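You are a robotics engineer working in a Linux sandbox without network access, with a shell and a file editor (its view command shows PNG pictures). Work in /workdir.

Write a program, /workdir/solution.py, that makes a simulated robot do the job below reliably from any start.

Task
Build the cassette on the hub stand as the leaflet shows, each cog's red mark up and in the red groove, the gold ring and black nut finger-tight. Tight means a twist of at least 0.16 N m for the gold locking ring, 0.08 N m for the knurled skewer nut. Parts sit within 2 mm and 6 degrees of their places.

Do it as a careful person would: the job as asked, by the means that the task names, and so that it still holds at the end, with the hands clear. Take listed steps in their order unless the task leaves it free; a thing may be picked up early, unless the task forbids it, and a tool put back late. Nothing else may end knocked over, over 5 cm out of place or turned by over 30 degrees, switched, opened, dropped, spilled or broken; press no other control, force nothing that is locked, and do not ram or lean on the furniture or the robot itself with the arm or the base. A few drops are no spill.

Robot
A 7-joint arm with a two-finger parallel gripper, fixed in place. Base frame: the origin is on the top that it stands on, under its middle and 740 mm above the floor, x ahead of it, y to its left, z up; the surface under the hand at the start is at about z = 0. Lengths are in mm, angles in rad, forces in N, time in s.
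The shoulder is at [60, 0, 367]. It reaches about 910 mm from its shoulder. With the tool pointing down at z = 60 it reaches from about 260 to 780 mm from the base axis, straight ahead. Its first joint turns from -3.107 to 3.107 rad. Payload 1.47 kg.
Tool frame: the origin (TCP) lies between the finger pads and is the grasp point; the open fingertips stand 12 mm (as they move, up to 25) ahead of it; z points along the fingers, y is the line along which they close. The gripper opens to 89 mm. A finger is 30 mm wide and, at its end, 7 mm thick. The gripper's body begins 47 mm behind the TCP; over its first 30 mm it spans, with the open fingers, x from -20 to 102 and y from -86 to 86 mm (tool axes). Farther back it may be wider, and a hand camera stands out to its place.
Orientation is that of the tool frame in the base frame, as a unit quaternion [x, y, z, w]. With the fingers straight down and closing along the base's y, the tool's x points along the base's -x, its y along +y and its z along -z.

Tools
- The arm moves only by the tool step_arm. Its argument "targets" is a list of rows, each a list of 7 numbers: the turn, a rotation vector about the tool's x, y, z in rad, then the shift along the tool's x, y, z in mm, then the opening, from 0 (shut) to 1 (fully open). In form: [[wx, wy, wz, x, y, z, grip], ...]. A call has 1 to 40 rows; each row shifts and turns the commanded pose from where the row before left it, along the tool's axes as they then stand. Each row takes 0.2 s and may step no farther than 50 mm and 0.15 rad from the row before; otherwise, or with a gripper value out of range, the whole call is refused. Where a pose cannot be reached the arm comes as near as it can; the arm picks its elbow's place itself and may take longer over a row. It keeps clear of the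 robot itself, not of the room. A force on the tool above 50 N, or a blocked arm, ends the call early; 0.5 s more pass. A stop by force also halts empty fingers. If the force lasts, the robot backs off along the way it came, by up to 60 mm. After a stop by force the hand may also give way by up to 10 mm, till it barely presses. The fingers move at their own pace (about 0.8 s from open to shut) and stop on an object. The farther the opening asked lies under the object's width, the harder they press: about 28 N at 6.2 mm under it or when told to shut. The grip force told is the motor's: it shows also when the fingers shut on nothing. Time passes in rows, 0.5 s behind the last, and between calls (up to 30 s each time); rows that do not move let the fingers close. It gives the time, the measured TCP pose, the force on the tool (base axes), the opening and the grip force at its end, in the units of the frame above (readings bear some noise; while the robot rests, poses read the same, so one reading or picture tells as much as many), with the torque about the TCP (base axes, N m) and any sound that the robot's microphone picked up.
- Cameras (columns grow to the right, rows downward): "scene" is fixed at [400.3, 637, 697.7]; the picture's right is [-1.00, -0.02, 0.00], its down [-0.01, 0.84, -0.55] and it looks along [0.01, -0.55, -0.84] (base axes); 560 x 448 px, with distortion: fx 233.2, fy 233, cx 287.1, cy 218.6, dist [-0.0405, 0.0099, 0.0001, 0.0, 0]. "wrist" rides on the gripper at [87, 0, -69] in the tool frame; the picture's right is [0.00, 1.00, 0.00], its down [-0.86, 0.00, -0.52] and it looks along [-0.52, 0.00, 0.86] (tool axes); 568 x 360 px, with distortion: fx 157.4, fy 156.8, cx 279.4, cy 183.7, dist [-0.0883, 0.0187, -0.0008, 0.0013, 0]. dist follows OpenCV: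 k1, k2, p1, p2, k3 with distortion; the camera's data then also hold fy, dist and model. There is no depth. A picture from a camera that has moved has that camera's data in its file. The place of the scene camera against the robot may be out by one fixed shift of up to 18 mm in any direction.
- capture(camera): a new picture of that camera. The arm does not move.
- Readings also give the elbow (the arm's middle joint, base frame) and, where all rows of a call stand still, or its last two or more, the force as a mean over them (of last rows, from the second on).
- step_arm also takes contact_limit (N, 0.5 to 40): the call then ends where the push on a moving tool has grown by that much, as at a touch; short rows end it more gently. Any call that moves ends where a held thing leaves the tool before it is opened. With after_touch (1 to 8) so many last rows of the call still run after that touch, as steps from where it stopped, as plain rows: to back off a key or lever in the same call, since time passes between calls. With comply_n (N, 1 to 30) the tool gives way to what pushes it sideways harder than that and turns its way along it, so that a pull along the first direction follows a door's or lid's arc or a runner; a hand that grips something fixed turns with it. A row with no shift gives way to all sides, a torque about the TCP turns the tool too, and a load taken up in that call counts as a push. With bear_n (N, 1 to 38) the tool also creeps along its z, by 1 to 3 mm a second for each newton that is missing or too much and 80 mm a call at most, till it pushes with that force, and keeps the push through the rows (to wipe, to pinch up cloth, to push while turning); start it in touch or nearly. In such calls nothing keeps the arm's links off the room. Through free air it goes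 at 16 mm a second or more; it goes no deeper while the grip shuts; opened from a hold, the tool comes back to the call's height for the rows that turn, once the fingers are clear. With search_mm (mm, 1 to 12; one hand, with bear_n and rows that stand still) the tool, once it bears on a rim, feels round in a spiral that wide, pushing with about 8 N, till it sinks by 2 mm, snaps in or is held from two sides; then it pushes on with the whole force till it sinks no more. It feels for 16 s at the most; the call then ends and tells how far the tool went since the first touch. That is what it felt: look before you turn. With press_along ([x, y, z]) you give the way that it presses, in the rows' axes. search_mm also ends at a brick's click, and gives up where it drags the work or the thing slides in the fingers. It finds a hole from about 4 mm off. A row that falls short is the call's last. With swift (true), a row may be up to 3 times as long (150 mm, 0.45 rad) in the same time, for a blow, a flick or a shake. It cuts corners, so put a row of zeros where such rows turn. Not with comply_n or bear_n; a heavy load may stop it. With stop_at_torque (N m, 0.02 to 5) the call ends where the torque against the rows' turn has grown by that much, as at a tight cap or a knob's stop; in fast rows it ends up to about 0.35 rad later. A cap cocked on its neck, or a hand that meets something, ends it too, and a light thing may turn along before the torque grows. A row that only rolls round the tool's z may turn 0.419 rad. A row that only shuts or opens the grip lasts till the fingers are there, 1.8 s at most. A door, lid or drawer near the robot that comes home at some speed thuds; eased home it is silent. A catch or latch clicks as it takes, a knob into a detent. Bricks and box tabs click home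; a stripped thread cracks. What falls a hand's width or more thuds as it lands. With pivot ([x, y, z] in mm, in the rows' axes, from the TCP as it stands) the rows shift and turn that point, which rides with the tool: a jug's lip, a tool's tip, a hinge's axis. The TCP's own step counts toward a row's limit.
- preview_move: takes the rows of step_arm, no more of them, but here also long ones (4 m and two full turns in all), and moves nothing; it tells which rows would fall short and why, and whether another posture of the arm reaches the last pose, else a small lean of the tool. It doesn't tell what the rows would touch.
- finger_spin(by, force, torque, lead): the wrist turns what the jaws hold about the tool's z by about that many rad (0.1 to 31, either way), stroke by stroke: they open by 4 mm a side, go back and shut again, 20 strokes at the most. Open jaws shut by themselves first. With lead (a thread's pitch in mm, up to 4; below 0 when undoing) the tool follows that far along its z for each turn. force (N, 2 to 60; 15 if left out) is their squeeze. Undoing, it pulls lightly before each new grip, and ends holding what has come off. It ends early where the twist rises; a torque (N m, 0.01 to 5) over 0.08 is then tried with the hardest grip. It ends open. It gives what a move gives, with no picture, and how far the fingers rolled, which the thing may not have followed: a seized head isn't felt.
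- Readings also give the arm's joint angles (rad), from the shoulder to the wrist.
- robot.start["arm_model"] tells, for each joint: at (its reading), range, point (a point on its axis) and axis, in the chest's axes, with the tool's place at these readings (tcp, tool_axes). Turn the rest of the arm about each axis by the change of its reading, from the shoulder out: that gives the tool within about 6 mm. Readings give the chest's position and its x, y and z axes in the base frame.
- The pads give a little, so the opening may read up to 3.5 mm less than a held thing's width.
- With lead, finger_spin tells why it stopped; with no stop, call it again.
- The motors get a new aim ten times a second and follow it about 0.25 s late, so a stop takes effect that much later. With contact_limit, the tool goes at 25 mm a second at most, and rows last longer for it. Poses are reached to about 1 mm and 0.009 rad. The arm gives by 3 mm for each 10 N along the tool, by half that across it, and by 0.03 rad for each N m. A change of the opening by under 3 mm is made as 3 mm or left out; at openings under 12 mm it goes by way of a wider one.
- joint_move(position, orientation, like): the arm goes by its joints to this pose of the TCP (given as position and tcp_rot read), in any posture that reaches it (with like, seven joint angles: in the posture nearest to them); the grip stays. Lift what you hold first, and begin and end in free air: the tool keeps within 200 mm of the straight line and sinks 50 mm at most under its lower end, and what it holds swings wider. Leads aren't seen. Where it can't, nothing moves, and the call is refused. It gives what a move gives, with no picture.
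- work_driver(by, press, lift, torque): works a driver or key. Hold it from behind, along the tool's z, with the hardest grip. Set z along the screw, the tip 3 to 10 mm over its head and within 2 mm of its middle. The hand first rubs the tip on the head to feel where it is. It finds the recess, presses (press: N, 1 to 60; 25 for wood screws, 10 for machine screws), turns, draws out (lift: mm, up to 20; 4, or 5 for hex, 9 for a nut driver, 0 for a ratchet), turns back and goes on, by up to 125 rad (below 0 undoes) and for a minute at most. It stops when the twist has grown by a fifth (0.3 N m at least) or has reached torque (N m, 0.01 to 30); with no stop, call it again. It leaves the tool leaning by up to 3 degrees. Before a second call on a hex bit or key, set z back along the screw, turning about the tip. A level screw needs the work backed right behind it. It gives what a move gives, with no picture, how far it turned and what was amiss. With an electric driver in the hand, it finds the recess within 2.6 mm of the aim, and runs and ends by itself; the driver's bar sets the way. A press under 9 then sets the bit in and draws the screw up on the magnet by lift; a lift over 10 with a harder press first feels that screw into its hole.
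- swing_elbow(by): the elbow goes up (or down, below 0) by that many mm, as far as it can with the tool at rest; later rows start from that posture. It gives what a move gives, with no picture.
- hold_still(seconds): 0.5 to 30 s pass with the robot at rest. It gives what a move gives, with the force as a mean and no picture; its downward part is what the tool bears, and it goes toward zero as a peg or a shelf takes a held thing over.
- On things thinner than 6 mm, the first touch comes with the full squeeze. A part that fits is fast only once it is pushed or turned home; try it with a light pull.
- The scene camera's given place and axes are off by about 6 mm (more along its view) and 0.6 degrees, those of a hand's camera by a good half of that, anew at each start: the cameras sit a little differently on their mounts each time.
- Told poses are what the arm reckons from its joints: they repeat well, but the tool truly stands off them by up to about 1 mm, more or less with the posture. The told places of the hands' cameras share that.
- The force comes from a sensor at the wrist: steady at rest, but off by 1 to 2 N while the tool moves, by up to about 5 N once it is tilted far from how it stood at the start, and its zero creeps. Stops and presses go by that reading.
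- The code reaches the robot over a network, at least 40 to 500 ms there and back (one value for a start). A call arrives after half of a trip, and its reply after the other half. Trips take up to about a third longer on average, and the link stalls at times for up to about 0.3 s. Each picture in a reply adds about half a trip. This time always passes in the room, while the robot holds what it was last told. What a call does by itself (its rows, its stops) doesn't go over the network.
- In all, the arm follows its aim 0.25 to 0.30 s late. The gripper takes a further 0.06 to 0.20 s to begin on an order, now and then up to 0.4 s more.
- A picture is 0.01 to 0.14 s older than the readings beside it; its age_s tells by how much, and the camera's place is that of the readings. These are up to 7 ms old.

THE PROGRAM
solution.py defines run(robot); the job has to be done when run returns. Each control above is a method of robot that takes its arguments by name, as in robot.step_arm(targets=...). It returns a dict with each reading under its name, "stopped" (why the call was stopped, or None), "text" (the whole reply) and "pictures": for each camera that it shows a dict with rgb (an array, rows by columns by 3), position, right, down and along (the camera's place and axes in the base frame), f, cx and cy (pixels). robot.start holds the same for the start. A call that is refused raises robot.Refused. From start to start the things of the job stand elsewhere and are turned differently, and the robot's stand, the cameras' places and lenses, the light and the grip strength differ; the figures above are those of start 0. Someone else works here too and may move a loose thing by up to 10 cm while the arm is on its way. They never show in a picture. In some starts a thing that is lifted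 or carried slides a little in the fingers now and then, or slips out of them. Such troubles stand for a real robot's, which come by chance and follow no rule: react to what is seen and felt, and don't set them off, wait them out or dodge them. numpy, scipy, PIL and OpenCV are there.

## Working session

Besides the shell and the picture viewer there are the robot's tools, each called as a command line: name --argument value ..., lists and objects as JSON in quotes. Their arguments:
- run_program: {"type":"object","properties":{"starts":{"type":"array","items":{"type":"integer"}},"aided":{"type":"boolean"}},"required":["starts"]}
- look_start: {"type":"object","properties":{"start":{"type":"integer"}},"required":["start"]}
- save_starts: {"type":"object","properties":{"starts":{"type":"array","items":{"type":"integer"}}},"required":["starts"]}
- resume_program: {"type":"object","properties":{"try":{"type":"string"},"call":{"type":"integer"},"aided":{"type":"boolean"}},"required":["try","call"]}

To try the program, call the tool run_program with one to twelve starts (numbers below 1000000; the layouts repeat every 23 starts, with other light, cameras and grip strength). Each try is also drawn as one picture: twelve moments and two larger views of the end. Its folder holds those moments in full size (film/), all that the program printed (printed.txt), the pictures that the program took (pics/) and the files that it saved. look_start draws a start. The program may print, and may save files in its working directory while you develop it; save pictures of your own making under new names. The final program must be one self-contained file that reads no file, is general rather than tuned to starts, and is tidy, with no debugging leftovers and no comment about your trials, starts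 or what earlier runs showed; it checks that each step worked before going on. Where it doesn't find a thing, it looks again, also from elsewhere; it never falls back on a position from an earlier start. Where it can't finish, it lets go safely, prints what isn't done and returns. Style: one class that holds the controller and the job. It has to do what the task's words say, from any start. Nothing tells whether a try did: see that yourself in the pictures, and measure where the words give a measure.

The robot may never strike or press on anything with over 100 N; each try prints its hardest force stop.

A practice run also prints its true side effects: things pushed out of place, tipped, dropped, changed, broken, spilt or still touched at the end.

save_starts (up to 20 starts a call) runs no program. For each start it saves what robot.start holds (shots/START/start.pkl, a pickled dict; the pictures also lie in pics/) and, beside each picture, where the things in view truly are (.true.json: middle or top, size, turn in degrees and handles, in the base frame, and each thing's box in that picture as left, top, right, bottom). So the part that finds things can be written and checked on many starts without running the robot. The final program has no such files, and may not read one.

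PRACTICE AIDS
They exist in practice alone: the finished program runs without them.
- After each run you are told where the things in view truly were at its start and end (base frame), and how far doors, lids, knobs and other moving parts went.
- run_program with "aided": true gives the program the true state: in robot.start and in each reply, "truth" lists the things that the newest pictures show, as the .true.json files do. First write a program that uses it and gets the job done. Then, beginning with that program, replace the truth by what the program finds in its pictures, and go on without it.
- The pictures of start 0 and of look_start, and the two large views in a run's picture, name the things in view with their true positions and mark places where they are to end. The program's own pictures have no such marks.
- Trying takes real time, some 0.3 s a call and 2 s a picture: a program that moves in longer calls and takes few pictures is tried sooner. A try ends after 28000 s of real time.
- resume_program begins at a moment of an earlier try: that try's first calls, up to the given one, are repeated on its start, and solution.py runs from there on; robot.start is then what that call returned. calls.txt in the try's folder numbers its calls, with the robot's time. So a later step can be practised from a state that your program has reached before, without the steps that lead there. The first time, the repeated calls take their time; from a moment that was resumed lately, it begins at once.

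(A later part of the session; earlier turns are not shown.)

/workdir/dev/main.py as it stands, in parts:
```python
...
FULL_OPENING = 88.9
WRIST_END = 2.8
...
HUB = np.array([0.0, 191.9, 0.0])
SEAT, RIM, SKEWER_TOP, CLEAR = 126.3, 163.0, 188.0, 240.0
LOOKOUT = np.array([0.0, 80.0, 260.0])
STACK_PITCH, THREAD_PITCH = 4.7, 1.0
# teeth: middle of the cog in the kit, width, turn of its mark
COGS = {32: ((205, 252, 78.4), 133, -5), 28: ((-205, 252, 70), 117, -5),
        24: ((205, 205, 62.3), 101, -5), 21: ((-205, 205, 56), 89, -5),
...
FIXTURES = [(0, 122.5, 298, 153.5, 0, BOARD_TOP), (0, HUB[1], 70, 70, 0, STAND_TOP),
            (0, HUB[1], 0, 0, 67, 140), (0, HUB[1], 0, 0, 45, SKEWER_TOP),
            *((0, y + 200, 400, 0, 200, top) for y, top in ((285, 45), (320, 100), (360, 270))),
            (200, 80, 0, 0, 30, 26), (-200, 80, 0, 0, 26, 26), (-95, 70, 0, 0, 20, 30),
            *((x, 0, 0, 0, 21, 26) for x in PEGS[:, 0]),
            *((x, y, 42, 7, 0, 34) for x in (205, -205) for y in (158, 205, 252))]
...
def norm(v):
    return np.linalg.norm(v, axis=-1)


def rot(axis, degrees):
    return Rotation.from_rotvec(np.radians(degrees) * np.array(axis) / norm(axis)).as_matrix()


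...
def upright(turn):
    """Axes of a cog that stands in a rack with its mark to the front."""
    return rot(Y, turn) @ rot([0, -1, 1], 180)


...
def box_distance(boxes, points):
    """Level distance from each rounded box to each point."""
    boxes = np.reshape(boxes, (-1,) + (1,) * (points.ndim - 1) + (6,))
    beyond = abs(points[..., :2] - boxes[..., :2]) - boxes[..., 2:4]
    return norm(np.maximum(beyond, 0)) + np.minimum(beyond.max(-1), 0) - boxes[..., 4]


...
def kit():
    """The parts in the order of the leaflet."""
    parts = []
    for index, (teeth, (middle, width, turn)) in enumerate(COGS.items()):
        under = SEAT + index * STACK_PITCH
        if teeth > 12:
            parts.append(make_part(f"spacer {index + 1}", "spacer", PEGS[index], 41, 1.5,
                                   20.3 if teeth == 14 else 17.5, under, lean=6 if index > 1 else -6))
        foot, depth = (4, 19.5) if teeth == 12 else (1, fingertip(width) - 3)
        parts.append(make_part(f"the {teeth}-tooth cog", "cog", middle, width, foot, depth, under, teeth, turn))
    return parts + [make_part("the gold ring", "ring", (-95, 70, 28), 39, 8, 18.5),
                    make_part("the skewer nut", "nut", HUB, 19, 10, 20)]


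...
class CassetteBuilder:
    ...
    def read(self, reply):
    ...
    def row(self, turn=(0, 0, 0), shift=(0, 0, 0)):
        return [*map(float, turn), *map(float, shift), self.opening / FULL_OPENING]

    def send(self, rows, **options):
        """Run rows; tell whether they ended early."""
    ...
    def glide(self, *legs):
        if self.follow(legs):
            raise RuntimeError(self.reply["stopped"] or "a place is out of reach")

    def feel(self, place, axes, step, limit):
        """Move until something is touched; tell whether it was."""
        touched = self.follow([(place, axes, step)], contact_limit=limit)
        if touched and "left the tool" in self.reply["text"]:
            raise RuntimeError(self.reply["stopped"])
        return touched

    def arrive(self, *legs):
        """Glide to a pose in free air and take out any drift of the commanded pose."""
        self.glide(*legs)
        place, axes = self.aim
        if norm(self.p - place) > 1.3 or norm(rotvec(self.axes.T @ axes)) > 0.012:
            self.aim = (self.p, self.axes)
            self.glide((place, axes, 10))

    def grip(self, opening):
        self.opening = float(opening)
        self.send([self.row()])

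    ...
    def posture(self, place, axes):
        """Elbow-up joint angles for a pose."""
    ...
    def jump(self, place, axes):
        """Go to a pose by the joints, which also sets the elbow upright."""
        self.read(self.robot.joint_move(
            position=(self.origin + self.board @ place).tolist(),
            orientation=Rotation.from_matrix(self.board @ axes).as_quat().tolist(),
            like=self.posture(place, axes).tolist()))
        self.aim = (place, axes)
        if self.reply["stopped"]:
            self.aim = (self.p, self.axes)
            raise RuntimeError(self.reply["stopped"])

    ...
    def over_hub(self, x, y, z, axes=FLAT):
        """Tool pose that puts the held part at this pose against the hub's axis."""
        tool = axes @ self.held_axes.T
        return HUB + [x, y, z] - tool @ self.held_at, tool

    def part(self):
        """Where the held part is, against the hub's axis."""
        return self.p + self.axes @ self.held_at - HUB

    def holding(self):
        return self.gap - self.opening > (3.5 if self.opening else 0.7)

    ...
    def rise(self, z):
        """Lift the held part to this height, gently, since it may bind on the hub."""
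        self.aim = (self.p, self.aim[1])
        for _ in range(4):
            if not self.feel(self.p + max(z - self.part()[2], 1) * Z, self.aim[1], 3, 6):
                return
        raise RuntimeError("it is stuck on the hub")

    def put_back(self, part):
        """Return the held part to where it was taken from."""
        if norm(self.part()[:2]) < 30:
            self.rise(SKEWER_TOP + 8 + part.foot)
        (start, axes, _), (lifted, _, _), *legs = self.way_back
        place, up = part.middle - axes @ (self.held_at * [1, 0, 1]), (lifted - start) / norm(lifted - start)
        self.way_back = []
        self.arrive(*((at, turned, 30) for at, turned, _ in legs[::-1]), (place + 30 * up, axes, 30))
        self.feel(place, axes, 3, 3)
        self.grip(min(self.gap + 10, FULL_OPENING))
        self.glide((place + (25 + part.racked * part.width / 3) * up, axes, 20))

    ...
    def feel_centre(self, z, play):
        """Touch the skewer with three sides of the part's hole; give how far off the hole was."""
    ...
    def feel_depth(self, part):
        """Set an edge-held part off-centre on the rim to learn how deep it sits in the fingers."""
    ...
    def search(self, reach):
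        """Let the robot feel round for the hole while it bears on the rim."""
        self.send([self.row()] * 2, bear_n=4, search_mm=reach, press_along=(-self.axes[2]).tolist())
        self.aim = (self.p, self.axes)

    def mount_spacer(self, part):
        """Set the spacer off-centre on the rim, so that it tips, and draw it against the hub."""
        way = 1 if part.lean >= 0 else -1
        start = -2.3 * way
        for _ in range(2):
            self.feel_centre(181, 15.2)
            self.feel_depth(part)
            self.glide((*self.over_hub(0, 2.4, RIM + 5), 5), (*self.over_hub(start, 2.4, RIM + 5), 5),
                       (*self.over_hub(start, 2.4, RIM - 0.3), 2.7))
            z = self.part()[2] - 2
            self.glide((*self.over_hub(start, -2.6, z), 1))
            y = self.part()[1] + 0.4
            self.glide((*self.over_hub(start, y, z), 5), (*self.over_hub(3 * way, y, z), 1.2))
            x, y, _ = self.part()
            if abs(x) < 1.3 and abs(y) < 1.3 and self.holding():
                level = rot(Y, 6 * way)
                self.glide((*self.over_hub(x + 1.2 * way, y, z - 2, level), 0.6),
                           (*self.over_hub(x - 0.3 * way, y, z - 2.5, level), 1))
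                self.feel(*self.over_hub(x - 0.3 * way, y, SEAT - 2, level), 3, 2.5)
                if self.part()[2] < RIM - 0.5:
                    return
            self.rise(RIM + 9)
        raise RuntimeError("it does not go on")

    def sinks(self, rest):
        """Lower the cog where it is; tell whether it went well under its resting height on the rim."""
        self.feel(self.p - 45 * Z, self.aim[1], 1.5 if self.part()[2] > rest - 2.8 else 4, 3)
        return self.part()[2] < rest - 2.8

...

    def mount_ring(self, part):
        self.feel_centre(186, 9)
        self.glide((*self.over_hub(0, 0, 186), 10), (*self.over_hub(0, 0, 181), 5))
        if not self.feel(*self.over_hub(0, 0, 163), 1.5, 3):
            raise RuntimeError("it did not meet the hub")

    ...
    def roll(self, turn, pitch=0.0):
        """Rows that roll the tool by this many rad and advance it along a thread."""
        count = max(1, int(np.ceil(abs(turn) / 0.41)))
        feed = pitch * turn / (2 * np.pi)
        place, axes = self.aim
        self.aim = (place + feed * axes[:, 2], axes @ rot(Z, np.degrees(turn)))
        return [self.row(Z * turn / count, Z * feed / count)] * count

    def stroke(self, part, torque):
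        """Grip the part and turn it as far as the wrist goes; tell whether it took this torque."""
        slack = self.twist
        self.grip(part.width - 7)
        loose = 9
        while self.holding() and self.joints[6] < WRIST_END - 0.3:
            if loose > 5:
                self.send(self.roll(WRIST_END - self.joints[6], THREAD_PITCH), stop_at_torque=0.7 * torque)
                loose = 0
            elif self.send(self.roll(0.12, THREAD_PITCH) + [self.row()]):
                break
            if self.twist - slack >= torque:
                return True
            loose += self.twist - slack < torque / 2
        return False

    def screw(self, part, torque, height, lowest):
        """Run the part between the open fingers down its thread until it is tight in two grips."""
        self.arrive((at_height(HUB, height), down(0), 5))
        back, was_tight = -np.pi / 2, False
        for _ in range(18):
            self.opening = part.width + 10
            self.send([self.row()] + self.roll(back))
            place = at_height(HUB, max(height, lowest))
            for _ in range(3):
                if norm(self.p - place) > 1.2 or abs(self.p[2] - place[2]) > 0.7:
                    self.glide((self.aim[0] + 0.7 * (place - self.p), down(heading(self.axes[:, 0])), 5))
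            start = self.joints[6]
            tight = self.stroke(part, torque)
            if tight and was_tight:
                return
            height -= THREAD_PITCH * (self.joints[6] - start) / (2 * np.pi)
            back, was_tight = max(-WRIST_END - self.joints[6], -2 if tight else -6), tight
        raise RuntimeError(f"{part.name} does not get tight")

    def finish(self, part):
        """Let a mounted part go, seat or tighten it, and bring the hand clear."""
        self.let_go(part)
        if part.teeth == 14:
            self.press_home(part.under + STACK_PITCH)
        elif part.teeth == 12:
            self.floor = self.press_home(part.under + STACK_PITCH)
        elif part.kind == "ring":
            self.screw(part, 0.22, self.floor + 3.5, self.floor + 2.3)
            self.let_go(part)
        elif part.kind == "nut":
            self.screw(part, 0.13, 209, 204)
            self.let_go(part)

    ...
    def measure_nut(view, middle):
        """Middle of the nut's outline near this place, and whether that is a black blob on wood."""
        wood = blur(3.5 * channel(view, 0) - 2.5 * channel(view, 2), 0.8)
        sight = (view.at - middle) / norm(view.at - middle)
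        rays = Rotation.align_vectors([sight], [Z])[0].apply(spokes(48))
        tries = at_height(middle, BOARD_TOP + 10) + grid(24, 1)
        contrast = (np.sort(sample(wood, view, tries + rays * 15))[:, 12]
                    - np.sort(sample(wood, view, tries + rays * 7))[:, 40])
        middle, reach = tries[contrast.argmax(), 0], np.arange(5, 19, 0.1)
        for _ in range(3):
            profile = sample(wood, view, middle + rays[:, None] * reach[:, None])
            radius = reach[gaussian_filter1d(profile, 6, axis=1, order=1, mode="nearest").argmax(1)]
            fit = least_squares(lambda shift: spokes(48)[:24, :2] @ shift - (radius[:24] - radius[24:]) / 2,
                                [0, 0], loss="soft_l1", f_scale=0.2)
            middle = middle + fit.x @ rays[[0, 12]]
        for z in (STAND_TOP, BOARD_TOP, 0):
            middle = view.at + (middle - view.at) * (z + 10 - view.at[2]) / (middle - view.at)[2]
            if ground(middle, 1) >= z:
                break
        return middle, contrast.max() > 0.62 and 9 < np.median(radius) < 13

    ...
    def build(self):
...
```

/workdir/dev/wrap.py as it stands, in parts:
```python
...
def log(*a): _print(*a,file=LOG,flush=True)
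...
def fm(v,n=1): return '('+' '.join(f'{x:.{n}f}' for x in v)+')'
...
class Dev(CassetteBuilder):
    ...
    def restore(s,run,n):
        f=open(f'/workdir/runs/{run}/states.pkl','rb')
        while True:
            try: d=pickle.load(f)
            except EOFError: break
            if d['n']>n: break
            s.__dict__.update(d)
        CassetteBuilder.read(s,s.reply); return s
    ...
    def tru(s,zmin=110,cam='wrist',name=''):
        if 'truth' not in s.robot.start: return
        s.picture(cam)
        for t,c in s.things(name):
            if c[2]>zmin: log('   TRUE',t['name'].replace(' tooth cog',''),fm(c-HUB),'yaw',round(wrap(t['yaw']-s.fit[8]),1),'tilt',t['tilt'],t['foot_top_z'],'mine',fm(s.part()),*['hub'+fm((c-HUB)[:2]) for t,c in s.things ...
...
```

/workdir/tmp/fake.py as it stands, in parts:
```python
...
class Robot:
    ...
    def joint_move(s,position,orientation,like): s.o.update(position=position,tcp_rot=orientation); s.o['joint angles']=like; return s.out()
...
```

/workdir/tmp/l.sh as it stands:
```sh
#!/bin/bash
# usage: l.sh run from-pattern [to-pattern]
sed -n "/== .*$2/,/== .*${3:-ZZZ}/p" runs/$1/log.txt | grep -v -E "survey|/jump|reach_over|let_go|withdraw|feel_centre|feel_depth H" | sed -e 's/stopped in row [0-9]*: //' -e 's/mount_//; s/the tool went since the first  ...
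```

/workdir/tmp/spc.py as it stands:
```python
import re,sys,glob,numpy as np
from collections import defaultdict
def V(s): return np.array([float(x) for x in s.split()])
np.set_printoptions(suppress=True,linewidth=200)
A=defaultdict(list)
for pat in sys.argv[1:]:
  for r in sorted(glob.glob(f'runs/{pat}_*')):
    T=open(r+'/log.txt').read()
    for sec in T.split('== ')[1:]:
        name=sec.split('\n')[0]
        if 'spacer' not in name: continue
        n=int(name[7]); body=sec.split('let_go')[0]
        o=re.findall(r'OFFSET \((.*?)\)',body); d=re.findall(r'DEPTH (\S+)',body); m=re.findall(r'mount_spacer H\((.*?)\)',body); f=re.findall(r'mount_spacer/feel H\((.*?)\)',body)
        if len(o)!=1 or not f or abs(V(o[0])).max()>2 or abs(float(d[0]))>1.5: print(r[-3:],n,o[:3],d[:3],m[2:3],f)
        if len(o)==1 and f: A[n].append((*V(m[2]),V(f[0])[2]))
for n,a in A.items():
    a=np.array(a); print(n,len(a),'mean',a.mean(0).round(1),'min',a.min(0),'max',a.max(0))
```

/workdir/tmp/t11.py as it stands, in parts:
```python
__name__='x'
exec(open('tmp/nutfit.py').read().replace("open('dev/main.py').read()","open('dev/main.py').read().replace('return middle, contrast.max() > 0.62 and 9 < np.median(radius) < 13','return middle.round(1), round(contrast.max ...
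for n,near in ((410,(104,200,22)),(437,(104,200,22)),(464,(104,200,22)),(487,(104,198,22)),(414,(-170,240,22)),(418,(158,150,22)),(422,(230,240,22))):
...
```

View /workdir/tmp/m.png

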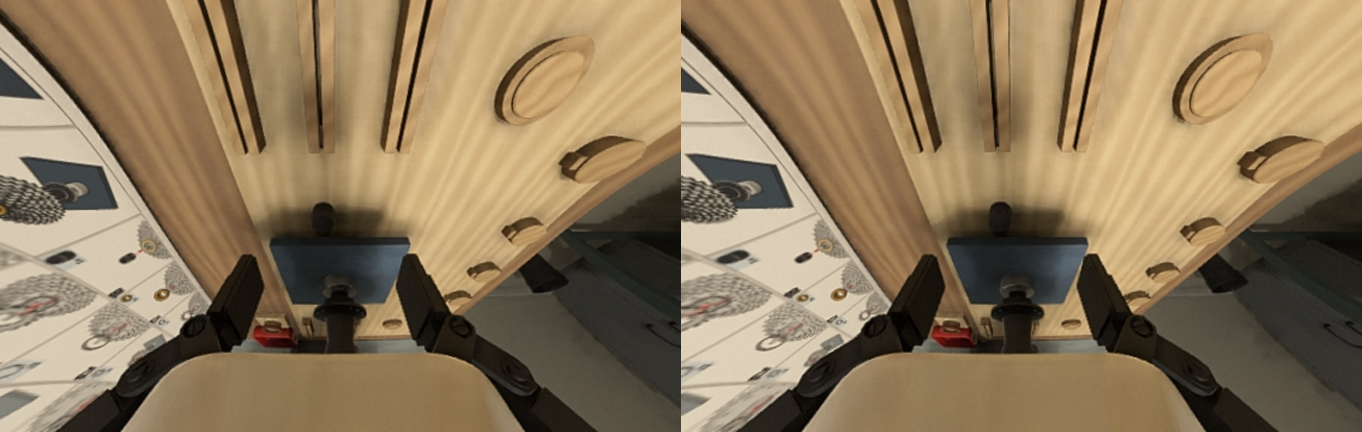

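```bash
cd /workdir && python - <<'E'
s=open('dev/main.py').read()
def rep(a,b):
    global s
    assert s.count(a)==1,a
    s=s.replace(a,b)
rep("lean=6 if index > 1 else -6))","lean=6 if index else -3))")
rep('''        way = 1 if part.lean >= 0 else -1
        start = -2.3 * way
''','')
rep('''(*self.over_hub(start, 2.4, RIM + 5), 5),
                       (*self.over_hub(start, 2.4, RIM - 0.3), 2.7))''','''(*self.over_hub(-2.3, 2.4, RIM + 5), 5),
                       (*self.over_hub(-2.3, 2.4, RIM - 0.3), 2.7))''')
rep("self.over_hub(start, -2.6, z)","self.over_hub(-2.3, -2.6, z)")
rep("(*self.over_hub(start, y, z), 5), (*self.over_hub(3 * way, y, z), 1.2)","(*self.over_hub(-2.3, y, z), 5), (*self.over_hub(3, y, z), 1.2)")
rep("level = rot(Y, 6 * way)","level = rot(Y, 6)")
s=s.replace("x + 1.2 * way","x + 1.2").replace("x - 0.3 * way","x - 0.3")
rep('''        """Go to a pose by the joints, which also sets the elbow upright."""
        self.read(self.robot.joint_move(
            position=(self.origin + self.board @ place).tolist(),
            orientation=Rotation.from_matrix(self.board @ axes).as_quat().tolist(),
            like=self.posture(place, axes).tolist()))
        self.aim''','''        """Go to a pose by the joints, which also sets the elbow upright, or else in a straight line."""
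        try:
            self.read(self.robot.joint_move(
                position=(self.origin + self.board @ place).tolist(),
                orientation=Rotation.from_matrix(self.board @ axes).as_quat().tolist(),
                like=self.posture(place, axes).tolist()))
        except self.robot.Refused:
            self.arrive((place, axes, 30))
        self.aim''')
rep('''        self.feel(place, axes, 3, 3)
        self.grip(min(self.gap + 10, FULL_OPENING))
''','''        if self.feel(place, axes, 3, 3) and part.racked and norm(self.p - place) > 9:
            self.search(4)
        self.grip(min(self.gap + 10, FULL_OPENING))
''')
rep('''            height -= THREAD_PITCH''','''            if not self.holding():
                height, lowest = height - 0.5, lowest - 0.5
            height -= THREAD_PITCH''')
rep("self.floor + 3.5, self.floor + 2.3)","self.floor + 3, self.floor + 1.1)")
rep('''        return middle, contrast.max() > 0.62 and 9 < np.median(radius) < 13''','''        free = box_distance(FIXTURES[7:], middle).min() > 4
        return middle, free and contrast.max() > 0.35 and 9 < np.median(radius) < 13''')
open('dev/main.py','w').write(s)
E
cat > dev/e5.py <<'E'

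def run(robot):
    s=Dev(robot).restore(RUN,N); part=s.left[0]; rest=RIM+1
    ht=lambda: s.twist+np.cross(s.p-HUB,s.force)[2]/1000
    tilt = rot(X, -4 if part.teeth == 16 else 0)
    for turn in TURNS:
        s.feel_centre(183,14.5)
        axes=tilt@rot(Z,turn)
        s.glide((*s.over_hub(0, 0, max(s.part()[2], rest + 4), axes), 10),(*s.over_hub(0, 0, rest + 4, axes), 8)); t0=ht()
        if s.feel(*s.over_hub(0, 0, rest - 5, axes), 1.2, 3) and s.part()[2] > rest - 2.8: s.search(3)
        x,y,z=s.part(); log('TW start',turn,round(ht()-t0,2))
        for tw in (2,4,6,3,0,-2,-4,-6,-3,0):
            s.glide((*s.over_hub(x, y, z - 1.5, axes @ rot(Z, tw)), 1)); log('TW',tw,round(ht()-t0,2),fm(s.part()),fm(s.force))
        s.tru(150); s.rise(rest+8)
E
(cat dev/main.py dev/wrap.py dev/e5.py; echo "RUN,N,TURNS='031_start110',213,(0,-6,3)") > solution.py; sed -n 211,216p runs/031_start110/calls.txt; sed -n 264,269p runs/031_start100/calls.txt
```

```text
211 468.0 s step_arm
212 475.9 s step_arm
213 477.2 s joint_move
214 477.5 s capture
215 479.1 s step_arm
216 481.1 s step_arm
264 525.5 s step_arm
265 533.0 s step_arm
266 533.9 s joint_move
267 534.1 s capture
268 535.2 s step_arm
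269 537.1 s step_arm
```

resume_program --try "031_start110" --call 213 --aided true

```text
start 110: the program ran to its end; ended at 609 s after 60 calls; force stops 0; side effects: cog is still touched; picture: runs/032_start110/film.png
truly, at the start (base frame, mm): cog spacer middle [347.0, -181.0, 24.0], turned 3.0 degrees; thirty two tooth cog middle [772.0, 94.0, 78.0], turned -177.0 degrees; cog spacer middle [425.0, -177.0, 24.0], turned 3.0 degrees; twenty eight tooth cog middle [363.0, 72.0, 70.0], turned -177.0 degrees; cog spacer middle [503.0, -173.0, 24.0], turned 3.0 degrees; twenty four tooth cog middle [775.0, 47.0, 62.0], turned -177.0 degrees; cog spacer middle [581.0, -169.0, 24.0], turned 3.0 degrees; twenty one tooth cog middle [365.0, 25.0, 56.0], turned -177.0 degrees; cog spacer middle [659.0, -165.0, 24.0], turned 3.0 degrees; eighteen tooth cog middle [368.0, -22.0, 50.0], turned -177.0 degrees; cog spacer middle [736.0, -160.0, 24.0], turned 3.0 degrees; sixteen tooth cog middle [777.0, 0.0, 46.0], turned -177.0 degrees; cog spacer middle [814.0, -156.0, 24.0], turned 3.0 degrees; fourteen tooth cog middle [776.0, -78.0, 21.0], turned -22.0 degrees; twelve tooth cog middle [377.0, -99.0, 22.0], turned 43.0 degrees; gold locking ring middle [482.0, -104.0, 25.0], turned 3.0 degrees
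truly, at the end (base frame, mm): thirty two tooth cog middle [569.0, 20.0, 130.0], turned 0.0 degrees; twenty eight tooth cog middle [569.0, 20.0, 135.0], turned 0.0 degrees; twenty four tooth cog middle [568.0, 20.0, 139.0], turned 0.0 degrees; twenty one tooth cog middle [568.0, 20.0, 144.0], turned 0.0 degrees; cog spacer middle [569.0, 20.0, 147.0], turned 1.0 degrees; eighteen tooth cog middle [569.0, 17.0, 170.0], turned 9.0 degrees; sixteen tooth cog middle [777.0, 0.0, 46.0], turned -177.0 degrees; twelve tooth cog middle [377.0, -99.0, 22.0], turned 43.0 degrees; gold locking ring middle [482.0, -104.0, 25.0], turned 3.0 degrees; knurled skewer nut middle [608.0, -76.0, 22.0], turned -6.0 degrees; hub stand middle [568.0, 20.0, 101.0], turned 1.0 degrees; cassette board middle [574.0, -47.0, 14.0], turned 3.0 degrees; rusty bearing middle [359.0, 147.0, 24.0], turned -177.0 degrees; cassette leaflet middle [638.0, 286.0, 133.0], turned 6.0 degrees; scrap tray middle [253.0, 157.0, 13.0], turned 3.0 degrees
```

```bash
cd /workdir; ls runs | tail -1; grep -E "TW|TRUE|OFFSET|search|run/feel" runs/$(ls runs | tail -1)/log.txt | cut -c1-150
```

```text
032_start110
   TRUE eighteen (1.5 3.3 212.0) yaw -3.1 tilt 0 [211.0, 213.0] mine (0.0 -0.4 212.3)
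OFFSET (-1.0 -6.0)
220 492s run/feel H(0.4 0.3 163.1)  F(1.1 -1.2 -4.0)  g 1.6 STOP
221 500s run/search H(-1.3 1.8 161.0)  F(1.2 -0.9 -0.9)  g 2.0 STOP the tool went since the first touch: [-2.1, 1.3, -3.4] stopped in row 2: it sank a
TW start 0 -0.09
TW 2 -0.05 (-1.6 2.0 160.3) (2.0 -1.8 -0.8)
TW 4 -0.09 (-1.7 2.3 158.8) (0.5 -0.4 -3.7)
TW 6 -0.31 (-2.1 2.6 158.8) (-2.5 0.4 -2.5)
TW 3 0.04 (-1.7 2.3 158.7) (0.8 1.6 -4.4)
TW 0 0.29 (-0.0 2.9 158.7) (6.2 2.4 -5.6)
TW -2 0.39 (1.2 3.6 158.8) (8.9 1.8 -6.1)
TW -4 0.51 (2.2 3.2 159.0) (11.9 3.2 -6.7)
TW -6 0.51 (1.8 1.8 159.5) (11.8 1.4 -6.2)
TW -3 -0.02 (0.4 1.4 159.0) (5.9 1.8 -5.1)
TW 0 -0.1 (-0.7 1.4 158.9) (3.9 -0.2 -4.0)
   TRUE eighteen (-0.7 -0.6 159.0) yaw -0.1 tilt 0 [158.0, 160.0] mine (-0.7 1.4 158.9)
   TRUE eighteen (-1.7 -0.5 172.0) yaw -0.1 tilt 1 [171.0, 174.0] mine (-1.1 1.8 172.1)
OFFSET (-1.2 1.5)
240 531s run/feel H(0.6 -0.7 162.4)  F(1.4 -1.0 -3.9)  g 1.6 STOP
241 544s run/search H(1.0 -1.0 161.1)  F(2.0 -1.3 -0.8)  g 2.0 STOP the tool went since the first touch: [0.2, -0.4, -1.7] stopped in row 2: it sank a
TW start -6 0.02
TW 2 0.06 (0.7 -1.0 160.5) (2.6 -0.7 -1.3)
TW 4 0.0 (0.8 -0.8 160.4) (2.0 -0.2 -1.3)
TW 6 -0.01 (0.6 -0.7 160.4) (1.5 -1.0 -0.6)
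TW 3 0.22 (0.7 -0.2 159.2) (3.5 0.9 -5.8)
TW 0 0.33 (2.3 -0.0 159.2) (6.1 0.4 -4.9)
TW -2 0.46 (3.4 0.3 159.5) (9.4 0.8 -6.3)
TW -4 0.63 (4.1 0.4 159.4) (12.0 1.2 -7.2)
TW -6 0.51 (3.6 -1.0 160.0) (11.7 -0.1 -6.6)
TW -3 0.04 (3.2 -1.0 159.8) (6.9 -0.2 -5.2)
TW 0 -0.1 (1.3 -0.9 159.4) (1.7 -1.0 -3.7)
   TRUE eighteen (-2.8 -2.4 160.0) yaw -1.1 tilt 0 [158.0, 161.0] mine (1.3 -0.9 159.4)
   TRUE eighteen (-3.8 -2.4 172.0) yaw -1.1 tilt 1 [170.0, 174.0] mine (0.3 -0.8 172.5)
OFFSET (1.0 -0.6)
260 575s run/feel H(0.0 -0.3 161.8)  F(1.2 -0.7 -2.7)  g 2.0 STOP
261 593s run/search H(-0.9 -3.0 161.4) e(0.5 -2.4 -0.8) F(1.1 -1.7 -0.8)  g 2.0  the tool went since the first touch: [0.6, -2.4, -0.7]
TW start 3 0.05
TW 2 -0.01 (0.1 -3.6 161.1) (0.5 -1.2 0.2)
TW 4 -0.11 (0.0 -4.0 160.9) (1.0 -3.0 0.0)
TW 6 0.05 (-1.2 -1.3 161.3) (3.8 0.8 0.5)
TW 3 -0.03 (-0.2 -2.9 160.9) (1.3 -0.6 0.2)
TW 0 0.03 (-0.6 -2.7 160.7) (1.0 -0.4 0.8)
TW -2 0.06 (-0.4 -2.7 161.0) (1.0 -0.2 -0.3)
TW -4 0.02 (-0.2 -2.5 160.8) (1.4 -0.3 -0.3)
TW -6 0.14 (-0.3 -3.1 161.2) (2.0 0.3 -0.3)
TW -3 -0.03 (-0.2 -4.0 160.8) (1.7 -2.1 0.3)
TW 0 0.05 (-0.7 -4.0 161.2) (1.4 -2.4 0.9)
   TRUE eighteen (-2.0 -6.5 164.0) yaw 6.9 tilt 4 [160.0, 168.0] mine (-0.7 -4.0 161.2)
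```

```bash
cd /workdir && grep -c "way = 1 if" dev/main.py; python - <<'E'
s=open('dev/main.py').read()
a=s.index("    def sinks(self, rest):"); b=s.index("    def mount_ring(self, part):")
s=s[:a]+'''    def sink(self, rest):
        """Lower the cog where it is; give how far it went under its resting height on the rim."""
        self.feel(self.p - 45 * Z, self.aim[1], 1.5 if self.part()[2] > rest - 2.8 else 4, 3)
        return rest - self.part()[2]

    def hub_twist(self):
        return self.twist + np.cross(self.p - HUB, self.force)[2] / 1000

    def engage(self, part, axes):
        """Press, search and twist a cog into the splines; tell whether they have taken it."""
        rest, deep = RIM + part.foot, 6 if part.racked else 2.8
        self.glide((*self.over_hub(0, 0, max(self.part()[2], rest + 4), axes), 10),
                   (*self.over_hub(0, 0, rest + 4, axes), 8))
        slack = self.hub_twist()
        if not self.feel(*self.over_hub(0, 0, rest - 5, axes), 1.2, 3) or self.part()[2] < rest - 2.8:
            return self.sink(rest) > 2.8
        self.search(3)
        if norm(self.part()[:2]) > 3.5:
            return False
        if self.sink(rest) > deep:
            return True
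        x, y, z = self.part()
        for twist in (1.5, 3, 4.5, 6, 3, 0, -1.5, -3, -4.5, -6):
            self.glide((*self.over_hub(x, y, z - 1.7, axes @ rot(Z, twist)), 1))
            load = self.hub_twist() - slack
            if abs(load) > 0.18:
                self.glide((*self.over_hub(x, y, z - 1.7, axes @ rot(Z, twist + 1.5 * np.sign(load))), 1))
                return self.sink(rest) > (deep if part.teeth > 18 else 2.8)
            if self.part()[2] < z - 1.2 and self.sink(rest) > deep:
                return True
        return False

    def mount_cog(self, part):
        """Centre the cog by touch and find the splines."""
        height = 183 if part.racked else 180 + part.foot
        for attempt, turn in enumerate((0, 0, 5, -5)):
            offset = self.feel_centre(height, 14.5)
            if norm(offset) > 2.9:
                x, y, _ = offset + self.feel_centre(height, 14.5)
                if part.racked and attempt == 0:
                    # A cog that has slid aside in the pinch has turned about the pads.
                    self.held_axes = self.held_axes @ rot(Z, np.degrees((x + 0.09 * y) / (12 + part.width / 4)))
            if not part.racked:
                self.feel_depth(part)
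            if self.engage(part, rot(X, -4 if part.racked and part.teeth == 16 else 0) @ rot(Z, turn)):
                return
            self.rise(RIM + part.foot + 8)
        raise RuntimeError("it does not go on")

'''+s[b:]
open('dev/main.py','w').write(s)
E
cat > dev/e5.py <<'E'

def run(robot):
    s=Dev(robot).restore(RUN,N); part=s.left[0]; log('==',part.name)
    s.mount_cog(part); s.finish(part); s.left.pop(0); s.survey=lambda: None; s.build()
E
(cat dev/main.py dev/wrap.py dev/e5.py; echo "RUN,N='031_start110',213") > solution.py; python -c "exec(open('dev/main.py').read())"
```

```text
0
```

resume_program --try "031_start110" --call 213 --aided true

```text
start 110: the program crashed; ended at 514 s after 16 calls; force stops 0; side effects: none; picture: runs/033_start110/film.png
truly, at the start (base frame, mm): cog spacer middle [347.0, -181.0, 24.0], turned 3.0 degrees; thirty two tooth cog middle [772.0, 94.0, 78.0], turned -177.0 degrees; cog spacer middle [425.0, -177.0, 24.0], turned 3.0 degrees; twenty eight tooth cog middle [363.0, 72.0, 70.0], turned -177.0 degrees; cog spacer middle [503.0, -173.0, 24.0], turned 3.0 degrees; twenty four tooth cog middle [775.0, 47.0, 62.0], turned -177.0 degrees; cog spacer middle [581.0, -169.0, 24.0], turned 3.0 degrees; twenty one tooth cog middle [365.0, 25.0, 56.0], turned -177.0 degrees; cog spacer middle [659.0, -165.0, 24.0], turned 3.0 degrees; eighteen tooth cog middle [368.0, -22.0, 50.0], turned -177.0 degrees; cog spacer middle [736.0, -160.0, 24.0], turned 3.0 degrees; sixteen tooth cog middle [777.0, 0.0, 46.0], turned -177.0 degrees; cog spacer middle [814.0, -156.0, 24.0], turned 3.0 degrees; fourteen tooth cog middle [776.0, -78.0, 21.0], turned -22.0 degrees; twelve tooth cog middle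 [377.0, -99.0, 22.0], turned 43.0 degrees; gold locking ring middle [482.0, -104.0, 25.0], turned 3.0 degrees
truly, at the end (base frame, mm): thirty two tooth cog middle [571.0, 23.0, 130.0], turned 3.0 degrees; twenty eight tooth cog middle [571.0, 23.0, 135.0], turned 3.0 degrees; twenty four tooth cog middle [571.0, 23.0, 139.0], turned 3.0 degrees; twenty one tooth cog middle [571.0, 23.0, 144.0], turned 3.0 degrees; eighteen tooth cog middle [571.0, 23.0, 149.0], turned 3.0 degrees; sixteen tooth cog middle [777.0, 0.0, 46.0], turned -177.0 degrees; fourteen tooth cog middle [776.0, -78.0, 21.0], turned -22.0 degrees; twelve tooth cog middle [377.0, -99.0, 22.0], turned 43.0 degrees; gold locking ring middle [482.0, -104.0, 25.0], turned 3.0 degrees; knurled skewer nut middle [608.0, -76.0, 22.0], turned -6.0 degrees; hub stand middle [571.0, 23.0, 101.0], turned 3.0 degrees; cassette board middle [574.0, -47.0, 14.0], turned 3.0 degrees; rusty bearing middle [359.0, 147.0, 24.0], turned -177.0 degrees; cassette leaflet middle [638.0, 286.0, 133.0], turned 6.0 degrees; scrap tray middle [253.0, 157.0, 13.0], turned 3.0 degrees
Traceback (most recent call last):
  File "solution.py", line 1141, in run
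    s.mount_cog(part); s.finish(part); s.left.pop(0); s.survey=lambda: None; s.build()
                                                                             ~~~~~~~^^
  File "solution.py", line 1070, in build
    self.mount(self.left[0])
    ~~~~~~~~~~^^^^^^^^^^^^^^
  File "solution.py", line 1125, in mount
    log('==',part.name); s.tag=part.name; super().mount(part)
                                          ~~~~~~~~~~~~~^^^^^^
  File "solution.py", line 793, in mount
    self.withdraw()
    ~~~~~~~~~~~~~^^
  File "solution.py", line 661, in withdraw
    self.glide((place - 48 * axes[:, 2] - 20 * X, swung, 15), (vec(-50, 60, 220), swung, 45))
    ~~~~~~~~~~^^^^^^^^^^^^^^^^^^^^^^^^^^^^^^^^^^^^^^^^^^^^^^^^^^^^^^^^^^^^^^^^^^^^^^^^^^^^^^^
  File "solution.py", line 273, in glide
    if self.follow(legs):
       ~~~~~~~~~~~^^^^^^
  File "solution.py", line 270, in follow
    return self.send(rows, **options)
           ~~~~~~~~~^^^^^^^^^^^^^^^^^
  File "solution.py", line 253, in send
    self.read(self.robot.step_arm(targets=rows[first:first + 40], **options))
    ~~~~~~~~~^^^^^^^^^^^^^^^^^^^^^^^^^^^^^^^^^^^^^^^^^^^^^^^^^^^^^^^^^^^^^^^^
  File "solution.py", line 1104, in read
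    pickle.dump({k:v for k,v in s.__dict__.items() if k not in('robot','reply','truth')},STATES); STATES.flush()
    ~~~~~~~~~~~^^^^^^^^^^^^^^^^^^^^^^^^^^^^^^^^^^^^^^^^^^^^^^^^^^^^^^^^^^^^^^^^^^^^^^^^^^^^^^^^^
AttributeError: Can't get local object 'run.<locals>.<lambda>'
```

```bash
cd /workdir; r=$(ls runs | tail -1); tmp/l.sh $r 18-tooth "spacer 6"; grep -E "PRINT|FOUND" runs/$r/log.txt;  grep -E " stroke(/grip)? " runs/$r/log.txt | sed -e 's/.*stroke\(.grip\)* P([^ ]* [^ ]* \([^ ]*\)).*F([^ ]* [^ ]* \([^ ]*\)) T\([^ ]*\) q7 \([^ ]*\) g \([^ ]*\).*/\2,F\3,T\4,q\5/' | tr '\n' ' '
```

```text
== the 18-tooth cog
 TRUE eighteen (1.5 3.3 212.0) yaw -3.1 tilt 0 [211.0, 213.0] mine (0.0 -0.4 212.3) hub(0.4 0.4)
OFFSET (-1.1 -6.1)
 TRUE eighteen (15.2 -4.4 184.0) yaw -3.1 tilt 0 [183.0, 185.0] mine (14.2 -1.6 183.9) hub(0.4 0.4)
OFFSET (-2.1 2.5)
224 500s engage H(-0.0 0.1 168.3) e(-0.0 0.1 0.2) F(1.2 -0.8 -4.5) g 1.6 
225 502s engage/feel H(0.0 -0.3 163.0) F(1.4 -1.5 -3.6) g 1.6 STOP
226 509s engage/search H(0.9 0.3 156.7) F(1.6 -0.1 -1.1) g 1.6 STOP : [-2.2, 0.1, -5.9] it sank and bears again, or is held from two sides; =M
227 510s sink/feel H(1.0 0.4 156.5) F(1.1 -1.4 -2.2) g 1.6 STOP
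== spacer 6
```

```bash
cd /workdir && sed -i 's|(12 + part.width / 4)|(15 + part.width / 3.3)|' dev/main.py && sed -i 's/s.survey=lambda: None/Dev.survey=lambda s: None/' dev/e5.py && (cat dev/main.py dev/wrap.py dev/e5.py; echo "RUN,N='031_start110',213") > solution.py
```

```text
(no output)
```

resume_program --try "031_start110" --call 213 --aided true

```text
start 110: the program ran to its end; ended at 1070 s after 273 calls; force stops 0; side effects: none; picture: runs/034_start110/film.png
truly, at the start (base frame, mm): cog spacer middle [347.0, -181.0, 24.0], turned 3.0 degrees; thirty two tooth cog middle [772.0, 94.0, 78.0], turned -177.0 degrees; cog spacer middle [425.0, -177.0, 24.0], turned 3.0 degrees; twenty eight tooth cog middle [363.0, 72.0, 70.0], turned -177.0 degrees; cog spacer middle [503.0, -173.0, 24.0], turned 3.0 degrees; twenty four tooth cog middle [775.0, 47.0, 62.0], turned -177.0 degrees; cog spacer middle [581.0, -169.0, 24.0], turned 3.0 degrees; twenty one tooth cog middle [365.0, 25.0, 56.0], turned -177.0 degrees; cog spacer middle [659.0, -165.0, 24.0], turned 3.0 degrees; eighteen tooth cog middle [368.0, -22.0, 50.0], turned -177.0 degrees; cog spacer middle [736.0, -160.0, 24.0], turned 3.0 degrees; sixteen tooth cog middle [777.0, 0.0, 46.0], turned -177.0 degrees; cog spacer middle [814.0, -156.0, 24.0], turned 3.0 degrees; fourteen tooth cog middle [776.0, -78.0, 21.0], turned -22.0 degrees; twelve tooth cog middle [377.0, -99.0, 22.0], turned 43.0 degrees; gold locking ring middle [482.0, -104.0, 25.0], turned 3.0 degrees
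truly, at the end (base frame, mm): thirty two tooth cog middle [571.0, 23.0, 130.0], turned 2.0 degrees; twenty eight tooth cog middle [571.0, 23.0, 135.0], turned 2.0 degrees; twenty four tooth cog middle [571.0, 23.0, 139.0], turned 2.0 degrees; twenty one tooth cog middle [571.0, 23.0, 144.0], turned 2.0 degrees; eighteen tooth cog middle [571.0, 23.0, 149.0], turned 3.0 degrees; sixteen tooth cog middle [571.0, 23.0, 153.0], turned 3.0 degrees; fourteen tooth cog middle [571.0, 23.0, 158.0], turned 3.0 degrees; twelve tooth cog middle [571.0, 23.0, 161.0], turned 3.0 degrees; gold locking ring middle [571.0, 23.0, 163.0], turned 123.0 degrees; knurled skewer nut middle [571.0, 23.0, 185.0], turned 64.0 degrees; hub stand middle [571.0, 23.0, 101.0], turned 3.0 degrees; cassette board middle [574.0, -47.0, 14.0], turned 3.0 degrees; cassette leaflet middle [638.0, 286.0, 133.0], turned 6.0 degrees; rusty bearing middle [359.0, 147.0, 24.0], turned -177.0 degrees; scrap tray middle [253.0, 157.0, 13.0], turned 3.0 degrees
```

```bash
cd /workdir; r=$(ls runs | tail -1); tmp/l.sh $r 18-tooth "spacer 6" | tail -n +6; grep -E "PRINT|FOUND" runs/$r/log.txt; cat > tmp/sc.sh <<'E'
#!/bin/bash
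grep -E " stroke(/grip)? " /workdir/runs/$1/log.txt | sed -e 's/.*stroke\(.grip\)* P([^ ]* [^ ]* \([^ ]*\)).*F([^ ]* [^ ]* \([^ ]*\)) T\([^ ]*\) q7 \([^ ]*\) g \([^ ]*\).*/\2,F\3,T\4,q\5/' | tr '\n' ' '; echo
E
chmod +x tmp/sc.sh; tmp/sc.sh $r
```

```text
224 500s engage H(-0.1 0.4 168.2) e(0.2 0.5 0.2) F(1.2 -0.8 -4.4) g 1.6 
225 502s engage/feel H(0.1 0.3 163.1) F(0.9 -1.4 -2.9) g 1.6 STOP
226 508s engage/search H(1.2 0.6 157.4) F(0.6 -1.9 -0.9) g 1.6 STOP : [0.1, 0.2, -5.6] it sank and bears again, or is held from two sides; =M
227 510s sink/feel H(1.2 0.6 157.2) F(1.0 -0.9 -2.4) g 1.6 STOP
== spacer 6
FOUND (32.3 89.5 22.0) n (0.00 0.00 1.00) mark (-0.00 -1.00 -0.00) ['knurled s(32.1 91.5 22.0) yaw -9 tilt 0']
190.9,F0.5,T0.00,q-1.5 190.3,F1.1,T0.02,q2.6 189.9,F0.4,T0.00,q-2.5 189.1,F2.4,T0.03,q2.5 189.2,F0.4,T-0.03,q-2.5 188.3,F3.5,T0.04,q2.5 188.6,F0.4,T0.02,q-2.5 188.2,F1.2,T0.04,q2.5 188.8,F1.1,T0.00,q-2.5 188.0,F0.7,T0.01,q2.5 188.1,F0.6,T0.00,q-2.5 187.2,F3.4,T0.12,q2.5 189.2,F0.5,T0.00,q-2.5 188.5,F2.5,T0.04,q2.5 189.1,F0.5,T0.00,q-2.5 188.2,F0.3,T-0.14,q2.5 188.4,F0.5,T0.01,q-2.5 188.3,F0.4,T-0.19,q-2.4 188.3,F0.4,T0.22,q-2.3 188.7,F0.7,T-0.02,q-2.8 188.6,F0.6,T-0.17,q-2.7 188.5,F0.9,T0.22,q-2.6 188.5,F0.9,T0.19,q-2.5 188.4,F0.1,T0.22,q-2.4 188.4,F0.8,T0.10,q-2.3 188.3,F0.8,T0.18,q-2.2 188.3,F0.6,T0.20,q-2.0 188.3,F0.7,T0.02,q-1.9 188.2,F1.3,T0.24,q-1.8 208.6,F0.7,T0.00,q-1.5 208.1,F0.9,T0.02,q2.6 208.5,F0.8,T0.01,q-2.6 207.8,F3.6,T0.02,q2.6 207.5,F0.9,T0.00,q-2.6 206.9,F3.4,T0.02,q2.6 206.0,F0.5,T0.00,q-2.6 205.5,F3.4,T0.02,q2.6 205.5,F0.7,T0.02,q-2.6 205.0,F3.3,T0.02,q2.6 204.6,F0.7,T0.01,q-2.6 204.1,F2.8,T0.02,q2.6 204.3,F0.8,T0.00,q-2.6 203.8,F3.2,T0.00,q2.6 203.5,F0.6,T-0.01,q-2.6 203.4,F0.8,T-0.06,q-1.8 203.4,F0.8,T0.12,q-1.6 203.4,F0.8,T0.11,q-1.5 203.4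,F0.5,T0.11,q-1.4 203.5,F1.1,T0.09,q-1.3 203.3,F1.0,T0.04,q-1.2 203.2,F0.6,T0.15,q-1.1 203.9,F0.8,T0.09,q-2.7 203.8,F0.4,T-0.01,q-2.7 203.8,F1.7,T0.10,q-2.5 203.8,F1.0,T0.11,q-2.4 203.8,F0.9,T0.05,q-2.3 203.8,F0.8,T0.10,q-2.2 203.7,F1.2,T0.12,q-2.1 203.7,F1.3,T0.11,q-2.0 203.9,F0.5,T0.15,q-1.9 
```

```bash
cd /workdir && python - <<'E'
s=open('dev/main.py').read()
a=s.index("    def stroke(self, part, torque):"); b=s.index("    def screw(self")
s=s[:a]+'''    def stroke(self, part, torque):
        """Grip the part and turn it as far as the wrist goes; tell whether it took more than this torque."""
        slack = self.twist
        self.grip(part.width - 7)
        loose, firm = 9, 0
        while self.holding() and self.joints[6] < WRIST_END - 0.3:
            if loose > 5:
                self.send(self.roll(WRIST_END - self.joints[6], THREAD_PITCH), stop_at_torque=torque)
                loose, firm = 0, 0
            elif self.send(self.roll(0.12, THREAD_PITCH) + [self.row()]):
                break
            share = (self.twist - slack) / torque
            loose, firm = loose + (share < 0.7), firm + (share > 1.1)
            if share > 1.55 or firm > 2:
                return True
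        return False

'''+s[b:]
s=s.replace("self.screw(part, 0.22,","self.screw(part, RING_TORQUE,").replace("self.screw(part, 0.13,","self.screw(part, NUT_TORQUE,")
s=s.replace("STACK_PITCH, THREAD_PITCH = 4.7, 1.0\n","STACK_PITCH, THREAD_PITCH = 4.7, 1.0\nRING_TORQUE, NUT_TORQUE = 0.16, 0.08\n")
open('dev/main.py','w').write(s)
E
cat dev/main.py dev/wrap.py > solution.py; python tmp/fake.py | tail -1 | cut -c1-80
```

```text
PRINT Stopped: spacer 1 could not be fitted. Not done: spacer 1, the 32-tooth co
```

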